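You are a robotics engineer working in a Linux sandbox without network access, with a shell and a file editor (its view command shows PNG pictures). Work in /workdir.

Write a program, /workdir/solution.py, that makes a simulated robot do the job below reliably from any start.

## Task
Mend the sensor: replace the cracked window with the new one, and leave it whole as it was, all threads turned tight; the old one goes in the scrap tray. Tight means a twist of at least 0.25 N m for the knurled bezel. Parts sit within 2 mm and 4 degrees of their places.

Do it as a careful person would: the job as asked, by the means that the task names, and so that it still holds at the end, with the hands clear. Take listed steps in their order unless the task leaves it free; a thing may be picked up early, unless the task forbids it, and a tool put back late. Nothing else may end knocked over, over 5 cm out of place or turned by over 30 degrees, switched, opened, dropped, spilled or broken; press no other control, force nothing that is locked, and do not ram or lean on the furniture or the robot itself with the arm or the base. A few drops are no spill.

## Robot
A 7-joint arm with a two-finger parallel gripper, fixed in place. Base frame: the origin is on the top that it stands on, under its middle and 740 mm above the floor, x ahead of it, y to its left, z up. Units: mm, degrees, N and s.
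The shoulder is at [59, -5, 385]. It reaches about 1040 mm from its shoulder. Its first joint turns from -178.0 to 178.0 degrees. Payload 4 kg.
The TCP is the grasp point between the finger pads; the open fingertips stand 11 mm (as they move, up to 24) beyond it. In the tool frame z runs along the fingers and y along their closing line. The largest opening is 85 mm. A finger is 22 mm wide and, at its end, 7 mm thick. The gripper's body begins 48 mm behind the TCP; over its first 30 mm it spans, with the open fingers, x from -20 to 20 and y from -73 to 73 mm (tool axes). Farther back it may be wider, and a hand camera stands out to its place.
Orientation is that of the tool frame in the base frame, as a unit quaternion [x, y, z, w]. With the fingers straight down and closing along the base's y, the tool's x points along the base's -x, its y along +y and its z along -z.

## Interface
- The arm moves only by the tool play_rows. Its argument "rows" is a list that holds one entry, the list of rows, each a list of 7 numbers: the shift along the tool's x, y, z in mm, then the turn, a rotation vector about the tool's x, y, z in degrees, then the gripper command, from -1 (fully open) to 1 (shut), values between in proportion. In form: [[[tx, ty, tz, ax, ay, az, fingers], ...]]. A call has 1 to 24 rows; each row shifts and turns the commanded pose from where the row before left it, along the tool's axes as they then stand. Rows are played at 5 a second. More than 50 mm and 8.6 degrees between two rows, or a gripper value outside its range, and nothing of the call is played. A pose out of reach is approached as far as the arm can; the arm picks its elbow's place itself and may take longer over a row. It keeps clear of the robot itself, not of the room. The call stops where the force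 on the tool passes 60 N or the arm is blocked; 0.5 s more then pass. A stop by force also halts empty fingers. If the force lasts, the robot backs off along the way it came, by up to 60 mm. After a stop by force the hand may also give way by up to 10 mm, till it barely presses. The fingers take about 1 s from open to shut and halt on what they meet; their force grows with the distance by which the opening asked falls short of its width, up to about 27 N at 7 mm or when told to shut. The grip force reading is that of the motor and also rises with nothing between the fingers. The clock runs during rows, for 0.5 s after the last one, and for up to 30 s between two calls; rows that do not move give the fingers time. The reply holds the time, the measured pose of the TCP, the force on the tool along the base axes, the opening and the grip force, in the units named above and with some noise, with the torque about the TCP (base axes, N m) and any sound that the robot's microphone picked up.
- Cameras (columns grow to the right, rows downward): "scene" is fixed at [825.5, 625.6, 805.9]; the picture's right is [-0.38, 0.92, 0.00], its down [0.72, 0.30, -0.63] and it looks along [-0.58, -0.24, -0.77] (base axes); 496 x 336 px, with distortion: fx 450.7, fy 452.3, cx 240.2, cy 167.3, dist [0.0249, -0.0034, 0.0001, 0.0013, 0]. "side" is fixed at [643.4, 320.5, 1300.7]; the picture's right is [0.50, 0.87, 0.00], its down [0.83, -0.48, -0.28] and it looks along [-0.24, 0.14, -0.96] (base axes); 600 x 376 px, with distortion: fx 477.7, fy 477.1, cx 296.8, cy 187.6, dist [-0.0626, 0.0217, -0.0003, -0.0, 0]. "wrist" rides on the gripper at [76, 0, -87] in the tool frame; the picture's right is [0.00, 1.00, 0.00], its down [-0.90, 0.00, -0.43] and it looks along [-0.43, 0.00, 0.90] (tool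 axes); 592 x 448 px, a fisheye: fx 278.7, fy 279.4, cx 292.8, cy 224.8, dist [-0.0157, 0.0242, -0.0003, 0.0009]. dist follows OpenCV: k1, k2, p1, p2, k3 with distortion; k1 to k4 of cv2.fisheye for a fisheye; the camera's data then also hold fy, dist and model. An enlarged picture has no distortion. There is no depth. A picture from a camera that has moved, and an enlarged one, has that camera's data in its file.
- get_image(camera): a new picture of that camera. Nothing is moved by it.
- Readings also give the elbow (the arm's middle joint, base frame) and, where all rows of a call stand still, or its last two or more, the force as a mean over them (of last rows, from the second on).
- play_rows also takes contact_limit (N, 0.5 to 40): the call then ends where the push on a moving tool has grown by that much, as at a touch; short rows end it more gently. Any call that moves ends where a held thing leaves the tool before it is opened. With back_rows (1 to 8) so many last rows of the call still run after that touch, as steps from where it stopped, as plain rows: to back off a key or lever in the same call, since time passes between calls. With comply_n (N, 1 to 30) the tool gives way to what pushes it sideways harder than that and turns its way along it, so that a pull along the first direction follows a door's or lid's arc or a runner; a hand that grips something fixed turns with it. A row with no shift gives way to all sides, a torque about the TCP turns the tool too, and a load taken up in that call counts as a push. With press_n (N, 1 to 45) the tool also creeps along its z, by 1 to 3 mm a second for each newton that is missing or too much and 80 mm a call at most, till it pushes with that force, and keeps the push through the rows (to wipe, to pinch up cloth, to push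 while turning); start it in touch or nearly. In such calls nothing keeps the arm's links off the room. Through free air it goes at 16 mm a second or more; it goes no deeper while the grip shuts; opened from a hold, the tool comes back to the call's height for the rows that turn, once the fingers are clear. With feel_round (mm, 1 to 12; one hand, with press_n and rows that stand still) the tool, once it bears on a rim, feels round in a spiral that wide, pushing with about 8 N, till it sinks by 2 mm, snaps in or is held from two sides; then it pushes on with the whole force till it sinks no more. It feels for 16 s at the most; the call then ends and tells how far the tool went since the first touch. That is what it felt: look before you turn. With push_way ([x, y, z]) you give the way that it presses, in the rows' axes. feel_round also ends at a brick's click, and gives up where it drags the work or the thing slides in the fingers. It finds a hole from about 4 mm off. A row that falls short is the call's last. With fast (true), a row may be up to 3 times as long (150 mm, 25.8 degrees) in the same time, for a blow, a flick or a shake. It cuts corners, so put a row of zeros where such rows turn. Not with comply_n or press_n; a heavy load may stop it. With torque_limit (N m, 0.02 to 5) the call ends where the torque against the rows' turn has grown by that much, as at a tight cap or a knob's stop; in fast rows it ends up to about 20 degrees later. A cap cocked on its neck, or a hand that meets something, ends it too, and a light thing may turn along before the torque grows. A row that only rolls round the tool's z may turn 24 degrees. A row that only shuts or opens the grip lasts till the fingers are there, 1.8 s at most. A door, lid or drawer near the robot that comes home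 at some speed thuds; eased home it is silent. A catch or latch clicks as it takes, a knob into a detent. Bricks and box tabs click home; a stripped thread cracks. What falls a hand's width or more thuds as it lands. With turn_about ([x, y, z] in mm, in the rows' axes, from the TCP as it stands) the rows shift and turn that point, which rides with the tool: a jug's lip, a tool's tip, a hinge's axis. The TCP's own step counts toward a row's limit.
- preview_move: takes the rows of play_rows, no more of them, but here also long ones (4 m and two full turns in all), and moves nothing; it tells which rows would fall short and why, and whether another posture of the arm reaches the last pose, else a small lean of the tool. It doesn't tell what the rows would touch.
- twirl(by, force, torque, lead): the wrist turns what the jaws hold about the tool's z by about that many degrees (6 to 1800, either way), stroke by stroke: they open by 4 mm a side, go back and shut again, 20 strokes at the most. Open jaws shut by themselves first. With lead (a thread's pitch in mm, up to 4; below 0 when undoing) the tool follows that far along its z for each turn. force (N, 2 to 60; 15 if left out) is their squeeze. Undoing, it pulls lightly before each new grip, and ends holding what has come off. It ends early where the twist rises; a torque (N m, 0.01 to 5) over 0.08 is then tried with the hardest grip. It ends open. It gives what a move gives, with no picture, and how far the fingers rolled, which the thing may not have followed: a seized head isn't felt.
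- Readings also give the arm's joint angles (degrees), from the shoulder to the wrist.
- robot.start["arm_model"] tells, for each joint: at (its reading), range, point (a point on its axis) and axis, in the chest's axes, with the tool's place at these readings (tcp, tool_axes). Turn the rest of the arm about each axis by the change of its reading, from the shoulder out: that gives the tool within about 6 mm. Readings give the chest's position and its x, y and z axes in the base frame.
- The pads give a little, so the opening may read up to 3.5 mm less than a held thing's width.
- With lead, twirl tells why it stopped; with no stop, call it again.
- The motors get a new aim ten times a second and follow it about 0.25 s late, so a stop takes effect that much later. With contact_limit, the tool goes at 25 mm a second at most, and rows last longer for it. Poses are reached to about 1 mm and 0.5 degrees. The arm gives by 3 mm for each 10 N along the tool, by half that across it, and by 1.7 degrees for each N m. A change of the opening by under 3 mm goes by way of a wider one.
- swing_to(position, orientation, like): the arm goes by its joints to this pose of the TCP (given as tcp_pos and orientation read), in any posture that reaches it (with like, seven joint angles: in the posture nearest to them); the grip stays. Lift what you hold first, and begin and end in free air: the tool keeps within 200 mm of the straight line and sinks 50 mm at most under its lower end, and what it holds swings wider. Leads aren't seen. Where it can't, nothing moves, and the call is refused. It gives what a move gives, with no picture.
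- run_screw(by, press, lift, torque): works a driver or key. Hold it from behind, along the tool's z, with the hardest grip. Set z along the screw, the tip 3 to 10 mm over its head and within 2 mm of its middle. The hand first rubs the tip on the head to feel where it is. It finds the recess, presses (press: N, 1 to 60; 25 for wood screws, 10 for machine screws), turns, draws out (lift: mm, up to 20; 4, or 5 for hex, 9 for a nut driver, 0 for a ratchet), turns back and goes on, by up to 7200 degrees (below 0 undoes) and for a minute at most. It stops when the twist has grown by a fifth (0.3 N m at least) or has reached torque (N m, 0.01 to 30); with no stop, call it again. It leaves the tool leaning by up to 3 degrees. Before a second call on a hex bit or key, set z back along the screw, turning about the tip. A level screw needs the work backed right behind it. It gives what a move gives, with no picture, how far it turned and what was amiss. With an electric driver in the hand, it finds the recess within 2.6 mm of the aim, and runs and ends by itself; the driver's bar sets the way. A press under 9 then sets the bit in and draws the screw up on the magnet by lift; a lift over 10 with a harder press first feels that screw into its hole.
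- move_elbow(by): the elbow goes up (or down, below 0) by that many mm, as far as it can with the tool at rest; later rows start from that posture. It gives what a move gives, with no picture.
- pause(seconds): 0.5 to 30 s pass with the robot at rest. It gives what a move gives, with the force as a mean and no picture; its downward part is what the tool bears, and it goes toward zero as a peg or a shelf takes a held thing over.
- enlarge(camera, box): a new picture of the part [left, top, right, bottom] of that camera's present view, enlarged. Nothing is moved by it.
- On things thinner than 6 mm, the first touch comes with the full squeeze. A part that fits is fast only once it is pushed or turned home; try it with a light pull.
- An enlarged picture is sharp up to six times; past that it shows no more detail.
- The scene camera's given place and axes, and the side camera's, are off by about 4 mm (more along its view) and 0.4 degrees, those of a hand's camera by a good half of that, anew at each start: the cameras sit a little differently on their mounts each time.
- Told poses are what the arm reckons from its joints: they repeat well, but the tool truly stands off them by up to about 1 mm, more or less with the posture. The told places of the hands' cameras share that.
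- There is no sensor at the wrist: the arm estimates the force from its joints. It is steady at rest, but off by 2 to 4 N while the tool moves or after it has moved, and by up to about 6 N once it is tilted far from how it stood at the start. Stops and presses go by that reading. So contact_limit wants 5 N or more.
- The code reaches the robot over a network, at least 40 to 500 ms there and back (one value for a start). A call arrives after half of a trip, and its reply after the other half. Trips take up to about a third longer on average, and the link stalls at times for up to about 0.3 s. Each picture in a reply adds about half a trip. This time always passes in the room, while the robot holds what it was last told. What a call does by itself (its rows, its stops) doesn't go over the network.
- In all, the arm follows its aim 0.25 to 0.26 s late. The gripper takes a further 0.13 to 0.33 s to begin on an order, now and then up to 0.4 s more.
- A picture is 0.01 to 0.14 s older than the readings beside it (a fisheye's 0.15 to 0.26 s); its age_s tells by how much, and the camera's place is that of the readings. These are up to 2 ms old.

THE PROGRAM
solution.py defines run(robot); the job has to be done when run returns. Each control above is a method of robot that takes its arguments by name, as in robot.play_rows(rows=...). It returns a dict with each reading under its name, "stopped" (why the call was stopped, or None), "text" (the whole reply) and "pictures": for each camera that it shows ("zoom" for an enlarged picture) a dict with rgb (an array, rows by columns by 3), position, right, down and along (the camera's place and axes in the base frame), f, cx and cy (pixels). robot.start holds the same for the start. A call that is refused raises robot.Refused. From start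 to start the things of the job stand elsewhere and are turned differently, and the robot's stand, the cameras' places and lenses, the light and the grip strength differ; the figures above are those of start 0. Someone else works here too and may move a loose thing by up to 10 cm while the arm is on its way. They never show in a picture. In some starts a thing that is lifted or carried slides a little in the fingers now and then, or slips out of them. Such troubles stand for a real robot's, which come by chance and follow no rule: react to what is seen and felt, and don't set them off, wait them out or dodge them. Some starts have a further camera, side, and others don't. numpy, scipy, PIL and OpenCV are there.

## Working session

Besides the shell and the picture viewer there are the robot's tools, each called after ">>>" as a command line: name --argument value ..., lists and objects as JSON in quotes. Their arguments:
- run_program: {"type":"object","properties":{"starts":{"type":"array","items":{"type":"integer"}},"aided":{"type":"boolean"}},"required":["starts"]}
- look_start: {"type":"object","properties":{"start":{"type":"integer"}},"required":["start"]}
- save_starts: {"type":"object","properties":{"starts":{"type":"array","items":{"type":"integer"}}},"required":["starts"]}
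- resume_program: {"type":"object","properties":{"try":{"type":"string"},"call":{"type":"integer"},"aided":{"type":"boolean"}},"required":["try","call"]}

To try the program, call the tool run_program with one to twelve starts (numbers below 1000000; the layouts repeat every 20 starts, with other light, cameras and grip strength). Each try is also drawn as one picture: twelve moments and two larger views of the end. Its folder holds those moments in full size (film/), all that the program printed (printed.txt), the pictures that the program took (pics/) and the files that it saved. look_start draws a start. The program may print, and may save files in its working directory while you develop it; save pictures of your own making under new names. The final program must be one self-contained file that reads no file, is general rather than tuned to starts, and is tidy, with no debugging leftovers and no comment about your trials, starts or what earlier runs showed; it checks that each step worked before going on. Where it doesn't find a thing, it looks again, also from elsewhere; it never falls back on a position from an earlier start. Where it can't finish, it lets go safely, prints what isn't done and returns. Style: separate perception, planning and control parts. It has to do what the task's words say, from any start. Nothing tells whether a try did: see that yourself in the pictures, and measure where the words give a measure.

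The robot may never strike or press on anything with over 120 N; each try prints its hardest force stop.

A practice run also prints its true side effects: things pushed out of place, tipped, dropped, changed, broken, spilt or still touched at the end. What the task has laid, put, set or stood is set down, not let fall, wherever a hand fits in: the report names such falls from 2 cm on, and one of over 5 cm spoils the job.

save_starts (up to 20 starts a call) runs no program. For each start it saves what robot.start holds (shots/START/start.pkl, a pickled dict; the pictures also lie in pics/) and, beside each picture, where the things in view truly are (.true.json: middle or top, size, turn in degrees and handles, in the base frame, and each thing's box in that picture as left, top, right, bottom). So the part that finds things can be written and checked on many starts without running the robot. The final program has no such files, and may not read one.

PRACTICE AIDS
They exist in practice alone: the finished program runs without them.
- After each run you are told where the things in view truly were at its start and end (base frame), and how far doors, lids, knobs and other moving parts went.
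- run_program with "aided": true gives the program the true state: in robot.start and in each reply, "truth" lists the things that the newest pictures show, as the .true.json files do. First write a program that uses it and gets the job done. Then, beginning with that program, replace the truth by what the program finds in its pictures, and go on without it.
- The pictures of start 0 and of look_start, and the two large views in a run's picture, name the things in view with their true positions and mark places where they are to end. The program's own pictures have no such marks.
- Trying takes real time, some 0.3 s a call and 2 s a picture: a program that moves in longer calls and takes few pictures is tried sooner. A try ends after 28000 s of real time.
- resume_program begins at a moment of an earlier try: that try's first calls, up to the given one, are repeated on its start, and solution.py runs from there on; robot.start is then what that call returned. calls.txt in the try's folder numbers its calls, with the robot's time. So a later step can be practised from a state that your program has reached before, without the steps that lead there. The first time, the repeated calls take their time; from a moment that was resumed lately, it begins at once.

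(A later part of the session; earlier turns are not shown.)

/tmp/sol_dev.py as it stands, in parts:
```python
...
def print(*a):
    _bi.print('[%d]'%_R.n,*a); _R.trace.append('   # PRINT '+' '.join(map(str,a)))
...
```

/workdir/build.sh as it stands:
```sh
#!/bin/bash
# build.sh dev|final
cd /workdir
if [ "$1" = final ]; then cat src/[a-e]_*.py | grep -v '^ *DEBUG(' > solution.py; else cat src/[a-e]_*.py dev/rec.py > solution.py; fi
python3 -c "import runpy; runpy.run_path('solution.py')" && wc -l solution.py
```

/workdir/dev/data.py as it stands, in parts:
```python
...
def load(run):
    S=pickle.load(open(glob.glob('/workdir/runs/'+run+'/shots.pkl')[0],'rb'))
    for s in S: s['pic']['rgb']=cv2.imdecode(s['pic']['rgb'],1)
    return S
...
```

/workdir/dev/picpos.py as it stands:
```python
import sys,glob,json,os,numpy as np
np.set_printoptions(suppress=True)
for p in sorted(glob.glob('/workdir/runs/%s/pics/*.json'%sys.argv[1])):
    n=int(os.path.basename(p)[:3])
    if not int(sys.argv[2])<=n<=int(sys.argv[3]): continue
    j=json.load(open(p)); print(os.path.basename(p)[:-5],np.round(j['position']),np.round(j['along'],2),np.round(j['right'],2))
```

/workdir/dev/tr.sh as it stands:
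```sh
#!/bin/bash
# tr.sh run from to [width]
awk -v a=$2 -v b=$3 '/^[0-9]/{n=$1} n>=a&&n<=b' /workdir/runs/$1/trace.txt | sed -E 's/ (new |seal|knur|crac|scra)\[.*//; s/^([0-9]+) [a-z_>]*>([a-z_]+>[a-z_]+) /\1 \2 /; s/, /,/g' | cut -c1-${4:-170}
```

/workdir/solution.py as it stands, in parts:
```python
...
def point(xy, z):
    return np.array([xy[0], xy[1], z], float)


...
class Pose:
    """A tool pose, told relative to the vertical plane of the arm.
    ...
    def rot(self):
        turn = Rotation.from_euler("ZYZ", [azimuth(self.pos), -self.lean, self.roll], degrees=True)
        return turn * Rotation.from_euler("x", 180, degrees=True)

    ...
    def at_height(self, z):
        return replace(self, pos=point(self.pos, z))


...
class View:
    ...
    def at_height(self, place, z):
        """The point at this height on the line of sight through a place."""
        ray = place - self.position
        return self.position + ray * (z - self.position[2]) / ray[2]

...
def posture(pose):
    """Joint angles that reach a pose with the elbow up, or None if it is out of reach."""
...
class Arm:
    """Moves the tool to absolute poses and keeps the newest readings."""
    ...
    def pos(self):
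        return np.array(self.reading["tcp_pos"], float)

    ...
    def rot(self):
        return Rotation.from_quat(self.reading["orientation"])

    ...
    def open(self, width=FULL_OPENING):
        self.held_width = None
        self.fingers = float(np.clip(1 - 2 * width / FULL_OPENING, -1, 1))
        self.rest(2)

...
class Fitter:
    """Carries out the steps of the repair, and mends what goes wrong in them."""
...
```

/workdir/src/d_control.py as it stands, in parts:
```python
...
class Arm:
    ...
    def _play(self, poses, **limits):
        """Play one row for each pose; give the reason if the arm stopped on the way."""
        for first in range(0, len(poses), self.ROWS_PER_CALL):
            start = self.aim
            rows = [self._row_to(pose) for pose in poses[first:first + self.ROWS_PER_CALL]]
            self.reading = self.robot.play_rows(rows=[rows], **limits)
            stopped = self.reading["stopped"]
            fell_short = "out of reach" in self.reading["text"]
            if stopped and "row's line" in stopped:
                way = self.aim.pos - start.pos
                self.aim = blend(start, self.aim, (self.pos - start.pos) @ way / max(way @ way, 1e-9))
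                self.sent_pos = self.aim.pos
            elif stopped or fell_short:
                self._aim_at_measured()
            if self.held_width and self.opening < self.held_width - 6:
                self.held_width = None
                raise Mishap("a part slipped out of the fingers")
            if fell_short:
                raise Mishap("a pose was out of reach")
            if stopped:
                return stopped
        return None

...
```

```bash
cd /workdir && python3 dev/picpos.py 063_start1044 0 400 | cut -c1-27 | grep -v "scene\|side" | paste - - - - ; for s in 4 24 44 64 204 224 244 264 284; do grep -ho '"name": "service leaflet"[^]]*]' <(cat shots/$s/pics/*.true.json 2>/dev/null | tr -d '\n' | tr -s ' ') | head -1; done
```

```text
000_wrist [399.  46. 435.] 	002_wrist [399.  46. 468.] 	003_zoom [399.  46. 468.] [	011_wrist [577. 119. 427.] 
012_zoom [577. 119. 427.] [	015_wrist [620. 217. 427.] 	017_wrist [522. 260. 427.] 	025_zoom [490. 236. 251.] [
028_zoom [489. 238. 203.] [	032_zoom [618. 219. 203.] [	037_zoom [537. 116. 202.] [	041_zoom [619. 220. 203.] [
045_zoom [577. 122. 230.] [	096_zoom [458. 151. 152.] [	104_zoom [459. 151. 162.] [	108_zoom [551. 192. 273.] [
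121_zoom [491.  55. 177.] [	130_zoom [544.  62. 162.] [	134_zoom [618. 162. 240.] [	143_wrist [826. 256. 238.] 
146_zoom [826. 255. 176.] [	153_zoom [826. 258. 182.] [	154_wrist [826. 258. 181.] 	158_zoom [449. 350. 169.] [
167_zoom [618. 220. 215.] [	183_zoom [619. 220. 224.] [	187_zoom [544.  63. 161.] [	200_zoom [619. 220. 218.] [
216_zoom [619. 219. 228.] [	221_zoom [458. 151. 162.] [	226_wrist [576. 121. 427.] 	228_zoom [576. 121. 427.] [
230_wrist [619. 219. 428.] 	232_wrist [521. 262. 427.] 	239_zoom [461. 223. 162.] [	248_zoom [619. 219. 222.] [
260_zoom [618. 219. 220.] [	295_zoom [618. 220. 216.] [	355_zoom [824. 260. 179.] [	356_wrist [824. 260. 179.] 
"name": "service leaflet", "centre": [568.0, 506.0, 133.0]
"name": "service leaflet", "centre": [568.0, 506.0, 133.0]
"name": "service leaflet", "centre": [568.0, 506.0, 133.0]
"name": "service leaflet", "centre": [568.0, 506.0, 133.0]
```

```bash
cd /workdir && for s in 1057 1055; do python3 dev/picpos.py 064_start$s 30 500 | cut -c1-27 | grep -v "scene\|side" | sed 's/\. */ /g; s/\] .*/]/' | paste - - - - - ; echo; done; awk '$1>=125 && $1<=165' runs/064_start1057/calls.txt | sed 's/play_rows/p/; s/ s / /' | tr '\n' ';'; echo;  awk '$1>=305' runs/064_start1057/calls.txt | sed 's/play_rows/p/; s/ s / /' | tr '\n' ';'
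```

```text
030_zoom [117 531 251 ]	032_zoom [118 531 203 ]	037_zoom [207 628 204 ]	042_zoom [246 502 204 ]	046_zoom [208 625 204 ]
051_zoom [136 604 231 ]	103_zoom [108 487 151 ]	111_zoom [108 488 162 ]	116_zoom [185 531 273 ]	135_zoom [252 477 147 ]
143_zoom [251 468 164 ]	146_zoom [207 626 241 ]	155_wrist [217 331 228 ]	158_zoom [218 330 165 ]	166_zoom [261 249 172 ]
167_wrist [261 249 172 ]	171_zoom [108 833 186 ]	188_zoom [ 68 516 186 ]	195_zoom [ 71 585 171 ]	206_zoom [207 626 215 ]
218_zoom [208 625 225 ]	222_zoom [250 468 160 ]	232_zoom [207 625 217 ]	242_zoom [208 625 229 ]	246_zoom [108 489 160 ]
257_zoom [206 624 223 ]	273_zoom [208 625 220 ]	315_zoom [206 624 216 ]	372_zoom [266 250 173 ]	373_wrist [266 250 173 ]

033_zoom [619 216 203 ]	038_zoom [537 114 203 ]	042_zoom [622 216 203 ]	045_zoom [622 216 231 ]	095_zoom [459 150 151 ]
103_zoom [461 149 162 ]	108_zoom [620 159 243 ]	125_zoom [400 265 150 ]	133_zoom [400 264 161 ]	137_zoom [611 142 240 ]
147_wrist [819 215 231 ]	149_zoom [819 214 167 ]	156_zoom [817 213 174 ]	157_wrist [817 213 174 ]	162_zoom [520 204 167 ]
179_wrist [578 119 427 ]	181_wrist [622 216 428 ]	184_wrist [524 258 428 ]	192_zoom [507 192 168 ]	197_wrist [579 118 427 ]
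198_zoom [579 118 427 ]	201_wrist [622 216 427 ]	203_wrist [524 259 427 ]	210_zoom [444 296 189 ]	214_zoom [454 306 191 ]
231_zoom [526 55 177 ]	238_zoom [638 69 170 ]	251_zoom [621 216 216 ]	264_zoom [622 216 225 ]	268_zoom [415 228 160 ]
278_zoom [622 216 218 ]	291_zoom [622 216 228 ]	295_zoom [465 128 161 ]	315_wrist [580 118 427 ]	316_zoom [580 118 427 ]
318_wrist [623 216 427 ]	320_wrist [524 259 427 ]	327_zoom [452 147 162 ]	329_zoom [623 215 227 ]	332_zoom [451 168 161 ]
341_zoom [623 216 221 ]	352_zoom [622 216 220 ]	395_zoom [621 219 216 ]	454_zoom [817 220 173 ]	455_wrist [817 220 173 ]

125 219.5 p;126 221.6 p;127 223.0 p;128 228.0 p;129 228.2 get_image;130 230.1 p;131 230.2 enlarge;132 233.1 p;133 234.8 p;134 236.2 p;135 237.4 p;136 237.6 preview_move;137 242.8 p;138 243.0 enlarge;139 243.8 get_image;140 244.2 preview_move;141 249.7 p;142 254.1 p;143 254.2 enlarge;144 259.0 preview_move;145 259.1 preview_move;146 260.2 p;147 261.2 p;148 262.1 p;149 264.9 p;150 266.9 p;151 268.4 p;152 268.5 preview_move;153 268.7 preview_move;154 268.8 preview_move;155 268.9 preview_move;156 274.4 p;157 276.4 p;158 276.6 enlarge;159 279.6 p;160 281.6 p;161 283.3 p;162 284.5 p;163 284.7 preview_move;164 287.0 p;165 287.2 enlarge;
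305 514.7 pause;306 515.9 p;307 517.0 pause;308 518.2 pause;309 519.4 p;310 520.6 pause;311 521.7 pause;312 523.1 p;313 524.3 pause;314 525.4 pause;315 526.7 p;316 527.8 pause;317 528.9 pause;318 530.2 p;319 531.3 pause;320 532.5 pause;321 533.9 p;322 535.0 pause;323 536.2 pause;324 537.3 pause;325 538.4 pause;326 539.5 p;327 540.7 p;328 540.9 preview_move;329 544.7 p;330 544.9 enlarge;331 545.7 get_image;332 547.3 p;333 550.9 p;334 551.8 move_elbow;
```

```bash
cd /workdir && awk '$1<=14' runs/064_start1057/calls.txt | tr '\n' ';'; ./build.sh dev; cat > dev/x_first.py <<'E'
_steps=Fitter.steps
Fitter.steps=lambda f:_steps(f)[:1]
E
cat dev/x_first.py >> solution.py
```

```text
1 1.1 s play_rows;2 2.1 s play_rows;3 3.1 s play_rows;4 4.0 s play_rows;5 4.9 s play_rows;6 6.2 s play_rows;7 6.3 s get_image;8 6.6 s enlarge;9 12.1 s swing_to;10 13.1 s play_rows;11 17.6 s play_rows;12 18.6 s play_rows;13 19.8 s play_rows;14 20.0 s get_image;1578 solution.py
```

>>> run_program --starts '[1057]' --aided true

```text
start 1057: the program ran to its end; ended at 14 s after 15 calls; force stops 0; side effects: none; picture: runs/065_start1057/film.png
truly, at the start (base frame, mm): new window middle [107.0, 795.0, 8.0], turned -133.0 degrees; seal ring middle [190.0, 550.0, 88.0], turned -90.0 degrees; knurled bezel middle [190.0, 550.0, 83.0], turned -90.0 degrees; cracked window middle [190.0, 550.0, 80.0], turned -90.0 degrees; scrap tray inside top [179.0, 254.0, 4.0], turned -113.0 degrees; scrap tray middle [179.0, 254.0, 14.0], turned -113.0 degrees
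truly, at the end (base frame, mm): new window middle [107.0, 795.0, 8.0], turned -133.0 degrees; seal ring middle [190.0, 550.0, 88.0], turned -90.0 degrees; knurled bezel middle [190.0, 550.0, 83.0], turned -90.0 degrees; cracked window middle [190.0, 550.0, 80.0], turned -90.0 degrees; scrap tray inside top [179.0, 254.0, 4.0], turned -113.0 degrees; scrap tray middle [179.0, 254.0, 14.0], turned -113.0 degrees
 body); the commanded pose is now the measured one.
[8] !! find_sensor>move ['stops so far: 8', "stopped in row 2: the arm was blocked (arm near the robot's body); the commanded pose is now the measured one"]
[8] Trying again, as the arm was stopped in row 2: the arm was blocked (arm near the robot's body); the commanded pose is now the measured one.
[9] !! find_sensor>move ['stops so far: 9', "stopped in row 2: the arm was blocked (arm near the robot's body); the commanded pose is now the measured one"]
[9] Trying again, as the arm was stopped in row 2: the arm was blocked (arm near the robot's body); the commanded pose is now the measured one.
[10] !! find_sensor>move ['stops so far: 10', "stopped in row 2: the arm was blocked (arm near the robot's body); the commanded pose is now the measured one"]
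[10] Trying again, as the arm was stopped in row 2: the arm was blocked (arm near the robot's body); the commanded pose is now the measured one.
[11] !! find_sensor>move ['stops so far: 11', "stopped in row 2: the arm was blocked (arm near the robot's body); the commanded pose is now the measured one"]
[11] Trying again, as the arm was stopped in row 2: the arm was blocked (arm near the robot's body); the commanded pose is now the measured one.
[12] !! find_sensor>move ['stops so far: 12', "stopped in row 1: the arm was blocked (arm near the robot's body); the commanded pose is now the measured one"]
[12] Trying again, as the arm was stopped in row 1: the arm was blocked (arm near the robot's body); the commanded pose is now the measured one.
[13] !! find_sensor>move ['stops so far: 13', "stopped in row 2: the arm was blocked (arm near the robot's body); the commanded pose is now the measured one"]
[13] Trying again, as the arm was stopped in row 2: the arm was blocked (arm near the robot's body); the commanded pose is now the measured one.
[14] !! find_sensor>move ['stops so far: 14', "stopped in row 1: the arm was blocked (arm near the robot's body); the commanded pose is now the measured one"]
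[14] Trying again, as the arm was stopped in row 1: the arm was blocked (arm near the robot's body); the commanded pose is now the measured one.
[15] !! find_sensor>move ['stops so far: 15', "stopped in row 1: the arm was blocked (arm near the robot's body); the commanded pose is now the measured one"]
[15] Stopped, as the arm was stopped in row 1: the arm was blocked (arm near the robot's body); the commanded pose is now the measured one. Not done: find the sensor.
```

```bash
cd /workdir && dev/tr.sh 065_start1057 0 20 210
```

```text
0  t0.0 [48.3,416.5,295.9] F[0.0,0.0,0.0] T0.0 w85.2/0.0 j[86,21,-6,101,2,57,85] 
0  PIC 0 
0  PIC 1 
0  PIC 2 
1 find_sensor>move t1.1 [48.0,416.6,308.9] F[0.8,-1.0,-2.3] T-0.09 w85.2/0.3 j[86,20,-7,100,3,59,85] ['stops so far: 1',"stopped in row 3: the arm was blocked (arm near the robot's body); the commanded pose is 
   # PRINT Trying again,as the arm was stopped in row 3: the arm was blocked (arm near the robot's body); the commanded pose is now the measured one.
2 find_sensor>move t2.1 [48.2,416.2,315.9] F[1.0,0.3,-1.3] T0.08 w85.2/0.0 j[85,20,-7,99,3,60,85] ['stops so far: 2',"stopped in row 2: the arm was blocked (arm near the robot's body); the commanded pose is now
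   # PRINT Trying again,as the arm was stopped in row 2: the arm was blocked (arm near the robot's body); the commanded pose is now the measured one.
3 find_sensor>move t3.1 [47.9,415.7,323.9] F[-0.8,-1.0,-0.4] T0.06 w85.2/0.1 j[85,19,-8,98,3,61,85] ['stops so far: 3',"stopped in row 2: the arm was blocked (arm near the robot's body); the commanded pose is n
   # PRINT Trying again,as the arm was stopped in row 2: the arm was blocked (arm near the robot's body); the commanded pose is now the measured one.
4 find_sensor>move t4.1 [47.8,416.1,329.6] F[0.6,0.1,0.6] T0.01 w85.2/0.0 j[85,19,-8,98,3,62,85] ['stops so far: 4',"stopped in row 2: the arm was blocked (arm near the robot's body); the commanded pose is now 
   # PRINT Trying again,as the arm was stopped in row 2: the arm was blocked (arm near the robot's body); the commanded pose is now the measured one.
5 find_sensor>move t5.0 [47.8,415.8,331.3] F[0.6,-0.8,1.2] T0.04 w85.2/0.1 j[84,19,-9,97,3,63,85] ['stops so far: 5',"stopped in row 2: the arm was blocked (arm near the robot's body); the commanded pose is now
   # PRINT Trying again,as the arm was stopped in row 2: the arm was blocked (arm near the robot's body); the commanded pose is now the measured one.
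6 find_sensor>move t5.9 [48.0,415.5,332.8] F[0.1,-1.8,0.0] T0.01 w85.2/0.1 j[84,19,-9,97,3,63,85] ['stops so far: 6',"stopped in row 2: the arm was blocked (arm near the robot's body); the commanded pose is now
   # PRINT Trying again,as the arm was stopped in row 2: the arm was blocked (arm near the robot's body); the commanded pose is now the measured one.
7 find_sensor>move t6.9 [48.1,415.2,343.9] F[1.2,-1.8,0.0] T0.12 w85.2/0.0 j[83,18,-10,96,3,65,85] ['stops so far: 7',"stopped in row 2: the arm was blocked (arm near the robot's body); the commanded pose is no
   # PRINT Trying again,as the arm was stopped in row 2: the arm was blocked (arm near the robot's body); the commanded pose is now the measured one.
8 find_sensor>move t7.8 [48.1,414.9,344.8] F[-0.9,-0.7,1.2] T0.04 w85.2/0.0 j[83,18,-10,96,3,65,84] ['stops so far: 8',"stopped in row 2: the arm was blocked (arm near the robot's body); the commanded pose is n
   # PRINT Trying again,as the arm was stopped in row 2: the arm was blocked (arm near the robot's body); the commanded pose is now the measured one.
9 find_sensor>move t8.8 [47.7,415.3,351.8] F[-0.8,-0.3,0.2] T0.12 w85.2/0.0 j[83,18,-10,95,3,66,84] ['stops so far: 9',"stopped in row 2: the arm was blocked (arm near the robot's body); the commanded pose is n
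   # PRINT Trying again,as the arm was stopped in row 2: the arm was blocked (arm near the robot's body); the commanded pose is now the measured one.
10 find_sensor>move t9.7 [48.1,415.0,352.8] F[1.4,-1.6,0.4] T0.06 w85.2/0.2 j[83,18,-11,95,3,66,84] ['stops so far: 10',"stopped in row 2: the arm was blocked (arm near the robot's body); the commanded pose is 
   # PRINT Trying again,as the arm was stopped in row 2: the arm was blocked (arm near the robot's body); the commanded pose is now the measured one.
11 find_sensor>move t10.6 [48.0,414.7,353.6] F[-0.9,-1.8,-1.5] T0.04 w85.2/0.0 j[83,18,-11,95,3,67,84] ['stops so far: 11',"stopped in row 2: the arm was blocked (arm near the robot's body); the commanded pose 
   # PRINT Trying again,as the arm was stopped in row 2: the arm was blocked (arm near the robot's body); the commanded pose is now the measured one.
12 find_sensor>move t11.4 [48.0,414.6,353.3] F[0.5,-0.4,0.6] T0.09 w85.2/0.1 j[83,18,-11,95,3,67,84] ['stops so far: 12',"stopped in row 1: the arm was blocked (arm near the robot's body); the commanded pose is
   # PRINT Trying again,as the arm was stopped in row 1: the arm was blocked (arm near the robot's body); the commanded pose is now the measured one.
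13 find_sensor>move t12.4 [47.9,414.4,359.0] F[1.0,-1.2,0.2] T-0.03 w85.2/0.1 j[82,17,-11,94,3,67,84] ['stops so far: 13',"stopped in row 2: the arm was blocked (arm near the robot's body); the commanded pose i
   # PRINT Trying again,as the arm was stopped in row 2: the arm was blocked (arm near the robot's body); the commanded pose is now the measured one.
14 find_sensor>move t13.2 [47.9,414.4,358.4] F[-1.0,0.5,0.1] T0.07 w85.2/0.1 j[82,17,-11,94,3,67,84] ['stops so far: 14',"stopped in row 1: the arm was blocked (arm near the robot's body); the commanded pose is
   # PRINT Trying again,as the arm was stopped in row 1: the arm was blocked (arm near the robot's body); the commanded pose is now the measured one.
15 find_sensor>move t14.0 [47.9,414.4,358.4] F[0.1,-0.2,0.0] T0.06 w85.2/0.0 j[82,17,-11,94,3,67,84] ['stops so far: 15',"stopped in row 1: the arm was blocked (arm near the robot's body); the commanded pose is
   # PRINT Stopped,as the arm was stopped in row 1: the arm was blocked (arm near the robot's body); the commanded pose is now the measured one. Not done: find the sensor.
```

```bash
cd /workdir && cat > dev/startposes.py <<'E'
import pickle,glob,numpy as np
R=[]
for p in glob.glob('/workdir/shots/*/start.pkl'):
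    d=pickle.load(open(p,'rb')); R.append([int(p.split('/')[-2]),*d['tcp_pos'],*d['joint angles'][:4],*d['elbow']])
R=np.array(R); np.set_printoptions(suppress=True,linewidth=150)
print(len(R)); print(R.min(0).round()); print(R.max(0).round())
print(R[np.argsort(np.hypot(R[:,8]+20,R[:,9]-140))][:14].round().astype(int))
E
python3 dev/startposes.py; cat src/[a-d]_*.py > solution.py && cat >> solution.py <<'E'
def DEBUG(*a): pass
def run(robot):
    arm=Arm(robot)
    def show(t): print(t,arm.reading['tcp_pos'],arm.reading['joint angles'],arm.reading['elbow'],arm.reading['stopped'])
    show('start')
    for d in ([0,0,80],[40,0,80],[0,40,80],[40,0,0]):
        print(d,robot.preview_move(rows=[[[*arm.rot.inv().apply(d).tolist(),0,0,0,-1]]])['text'])
    g=arm.aim.at_height(380)
    try:
        arm.reading=robot.swing_to(position=g.pos.tolist(),orientation=g.rot.as_quat().tolist()); show('swing up')
    except robot.Refused as e: print('refused',e)
    g=Pose(point((190,550),340))
    try:
        arm.reading=robot.swing_to(position=g.pos.tolist(),orientation=g.rot.as_quat().tolist(),like=posture(g)); show('swing')
    except robot.Refused as e: print('refused',e)
E
```

```text
140
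[   0. -155. -292.  274.  -52.   13. -100.   76.   36. -268.  645.]
[298. 588. 508. 383. 100.  52.  83. 109. 329. 227. 794.]
[[ 277   13  475  382  100   24    7   80   36  171  768]
 [ 203  -41  458  335   98   26   -7   87   42  180  765]
 [ 237  -26  459  338   97   25   -5   88   44  177  766]
 [ 205  -80  459  346   98   27  -14   84   40  188  761]
 [ 297   13  460  374   93   23   -4   84   57  162  773]
 [ 285  -71  456  288   98   29  -12   91   37  204  752]
 [ 245 -146  436  353   96   29  -31   82   45  203  753]
 [ 225 -155  426  358   94   30  -37   82   53  206  752]
 [ 240   -6  460  281   92   28   -9   94   59  200  755]
 [  25  150  414  346   75   19   -4   95  101  130  783]
 [  23  124  443  333   77   23   -7   92  103  157  773]
 [ 296  202  420  343   68   22   -4   92  123  142  776]
 [ 276  199  414  330   67   22   -6   94  126  141  776]
 [ 263  224  401  371   63   19   -6   90  127  120  782]]
```

>>> run_program --starts '[1057]' --aided true

```text
start 1057: the program ran to its end; ended at 7 s after 6 calls; force stops 0; side effects: none; picture: runs/066_start1057/film.png
truly, at the start (base frame, mm): new window middle [107.0, 795.0, 8.0], turned -133.0 degrees; seal ring middle [190.0, 550.0, 88.0], turned -90.0 degrees; knurled bezel middle [190.0, 550.0, 83.0], turned -90.0 degrees; cracked window middle [190.0, 550.0, 80.0], turned -90.0 degrees; scrap tray inside top [179.0, 254.0, 4.0], turned -113.0 degrees; scrap tray middle [179.0, 254.0, 14.0], turned -113.0 degrees
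truly, at the end (base frame, mm): new window middle [107.0, 795.0, 8.0], turned -133.0 degrees; seal ring middle [190.0, 550.0, 88.0], turned -90.0 degrees; knurled bezel middle [190.0, 550.0, 83.0], turned -90.0 degrees; cracked window middle [190.0, 550.0, 80.0], turned -90.0 degrees; scrap tray inside top [179.0, 254.0, 4.0], turned -113.0 degrees; service leaflet middle [533.0, 508.0, 133.0], turned -76.0 degrees; scrap tray middle [179.0, 254.0, 14.0], turned -113.0 degrees
start [48.3, 416.5, 295.9] [86.6, 21.6, -6.6, 101.5, 2.9, 57.1, 85.7] [75.0, 154.2, 775.9] None
[0, 0, 80] every row is in reach
[40, 0, 80] every row is in reach
[0, 40, 80] every row is in reach
[40, 0, 0] every row is in reach
swing up [48.3, 416.5, 380.5] [64.1, 20.6, -38.1, 90.9, 13.1, 73.2, 75.9] [129.0, 127.0, 780.0] None
swing [189.9, 549.8, 339.5] [75.9, 38.2, -1.3, 64.1, 0.8, 78.1, -0.4] [128.9, 250.9, 716.0] None
```

```bash
cd /workdir; cat build.sh; wc -l src/*; cat src/d_control.py; cat dev/x_first.py
```

```text
#!/bin/bash
# build.sh dev|final
cd /workdir
if [ "$1" = final ]; then cat src/[a-e]_*.py | grep -v '^ *DEBUG(' > solution.py; else cat src/[a-e]_*.py dev/rec.py > solution.py; fi
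python3 -c "import runpy; runpy.run_path('solution.py')" && wc -l solution.py
  155 src/a_head.py
  468 src/b_perception.py
  228 src/c_planning.py
  170 src/d_control.py
  518 src/e_job.py
 1539 total
# ---------------------------------------------------------------------------
# Control: the arm and the gripper
# ---------------------------------------------------------------------------

def step_between(pos, rot, pose):
    """The shift and the turn, in the tool's axes, that lead from a place and an attitude to a pose."""
    back = rot.inv()
    return back.apply(pose.pos - pos).round(1), (back * pose.rot).as_rotvec(degrees=True).round(1)


class Arm:
    """Moves the tool to absolute poses and keeps the newest readings."""

    ROWS_PER_CALL = 24
    TOUCH_FORCE = 7.0

    def __init__(self, robot):
        self.robot = robot
        self.reading = robot.start
        self.fingers = -1.0
        self.held_width = None
        self._aim_at_measured()

    @property
    def pos(self):
        return np.array(self.reading["tcp_pos"], float)

    @property
    def rot(self):
        return Rotation.from_quat(self.reading["orientation"])

    @property
    def opening(self):
        return self.reading["grip_width"]

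    @property
    def wrist_flipped(self):
        """Whether the wrist has turned over, which leaves it little room to roll."""
        twist, bend = self.reading["joint angles"][4:6]
        return abs(twist) > 90 and abs(bend) > 15

    def _aim_at_measured(self):
        local = Rotation.from_euler("z", -azimuth(self.pos), degrees=True) * self.rot
        along = local.apply(UP)
        lean = np.degrees(np.arctan2(along[0], -along[2]))
        roll = bearing((Rotation.from_euler("y", lean, degrees=True) * local).apply([1, 0, 0]))
        wrist = self.reading["joint angles"][6]
        self.aim = Pose(self.pos, wrist + wrap(roll - wrist), lean)
        self.sent_pos, self.sent_rot = self.pos, self.rot

    def _row_to(self, pose):
        """The row that leads from the sum of all earlier rows to a pose."""
        shift, turn = step_between(self.sent_pos, self.sent_rot, pose)
        if abs(turn[2]) > 8.0:
            turn[:2] = 0.0
        self.sent_pos = self.sent_pos + self.sent_rot.apply(shift)
        self.sent_rot = self.sent_rot * Rotation.from_rotvec(turn, degrees=True)
        self.aim = pose
        return [*shift.tolist(), *turn.tolist(), self.fingers]

    def _play(self, poses, **limits):
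        """Play one row for each pose; give the reason if the arm stopped on the way."""
        for first in range(0, len(poses), self.ROWS_PER_CALL):
            start = self.aim
            rows = [self._row_to(pose) for pose in poses[first:first + self.ROWS_PER_CALL]]
            self.reading = self.robot.play_rows(rows=[rows], **limits)
            stopped = self.reading["stopped"]
            fell_short = "out of reach" in self.reading["text"]
            if stopped and "row's line" in stopped:
                way = self.aim.pos - start.pos
                self.aim = blend(start, self.aim, (self.pos - start.pos) @ way / max(way @ way, 1e-9))
                self.sent_pos = self.aim.pos
            elif stopped or fell_short:
                self._aim_at_measured()
            if self.held_width and self.opening < self.held_width - 6:
                self.held_width = None
                raise Mishap("a part slipped out of the fingers")
            if fell_short:
                raise Mishap("a pose was out of reach")
            if stopped:
                return stopped
        return None

    @staticmethod
    def _line(start, goal, step, turn, eased=False):
        """Poses from the start to the goal, at most so many mm and degrees apart."""
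        angle = (abs(goal.roll - start.roll) + abs(goal.lean - start.lean)
                 + 1.4 * abs(wrap(azimuth(goal.pos) - azimuth(start.pos))))
        rows = max(np.linalg.norm(goal.pos - start.pos) / step, angle / turn) * (1.5 if eased else 1)
        shares = np.linspace(0, 1, max(int(np.ceil(rows)), 1) + 1)[1:]
        if eased:
            shares = shares ** 2 * (3 - 2 * shares)
        return [blend(start, goal, share) for share in shares]

    def meets_body(self, pose):
        """Whether the arm would meet the robot's own body in coming down to a pose; moves nothing."""
        way = [blend(self.aim, pose.shifted(HOVER * UP), share) for share in np.linspace(0, 1, 5)] + [pose]
        rows = [[*np.concatenate(step_between(a.pos, a.rot, b)).tolist(), self.fingers]
                for a, b in zip(way, way[1:])]
        return "robot's body" in self.robot.preview_move(rows=[rows])["text"]

    def move(self, *goals):
        """Go through free air, straight from one pose to the next, and come to rest."""
        step = 25.0 if self.held_width else 40.0
        poses = [pose for start, goal in zip((self.aim, *goals), goals)
                 for pose in self._line(start, goal, step, 7.5, eased=True)]
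        stopped = self._play(poses + [goals[-1]])
        if stopped:
            raise Mishap(f"the arm was {stopped}")

    def feel(self, height, step=3.0, force=TOUCH_FORCE):
        """Go slowly up or down to a height; tell whether something was met on the way."""
        stopped = self._play(self._line(self.aim, self.aim.at_height(height), step, 4.0), contact_limit=force)
        held_back = not stopped and abs(self.pos[2] - height) > 2.5
        if held_back:
            self._play([self.aim.at_height(self.pos[2])])
        return bool(stopped or held_back)

    def roll_to(self, roll, pitch=0.0, turn=20.0, **limits):
        """Turn about the tool's axis, following a thread of this pitch; tell whether a limit ended it."""
        goal = replace(self.aim.shifted((roll - self.aim.roll) / 360 * pitch * UP), roll=roll)
        return bool(self._play([self.aim, *self._line(self.aim, goal, 5.0, turn), goal], **limits))

    def rest(self, rows):
        self._play([self.aim] * rows)

    def settle(self, tolerance=0.35):
        """Take out what the tool is off its aim at the end of a move."""
        for _ in range(4):
            miss = self.pos - self.aim.pos
            if np.linalg.norm(miss * [1, 1, 0.5]) < tolerance:
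                break
            self.sent_pos = self.sent_pos + 0.7 * miss
            self.rest(1)

    def swing(self, goal, joints):
        """Go to a pose by the joints, into the posture nearest to the given one."""
        try:
            self.reading = self.robot.swing_to(position=goal.pos.tolist(), like=joints,
                                               orientation=goal.rot.as_quat().tolist())
            self._aim_at_measured()
        except self.robot.Refused:
            pass
        self.move(goal)

    def raise_elbow(self):
        """Bring the elbow back up if rolling the wrist has swung it aside."""
        if abs(self.reading["joint angles"][2]) > 20:
            self.reading = self.robot.move_elbow(by=300.0)

    def twists(self, count):
        """So many readings, at rest and from now on, of the torque about the upright."""
        readings = [self.reading] + [self.robot.pause(seconds=0.5) for _ in range(count - 1)]
        return np.array([reading["torque"][2] for reading in readings])

    def open(self, width=FULL_OPENING):
        self.held_width = None
        self.fingers = float(np.clip(1 - 2 * width / FULL_OPENING, -1, 1))
        self.rest(2)

    def shut_on(self, width):
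        """Shut the fingers with full force on something of this width."""
        self.fingers = 1.0
        self.rest(3)
        if not -4.0 < self.opening - width < 2.5:
            self.open(width + FINGER_ROOM)
            raise Mishap("the fingers did not get hold of the part")
        self.held_width = width


_steps=Fitter.steps
Fitter.steps=lambda f:_steps(f)[:1]
```

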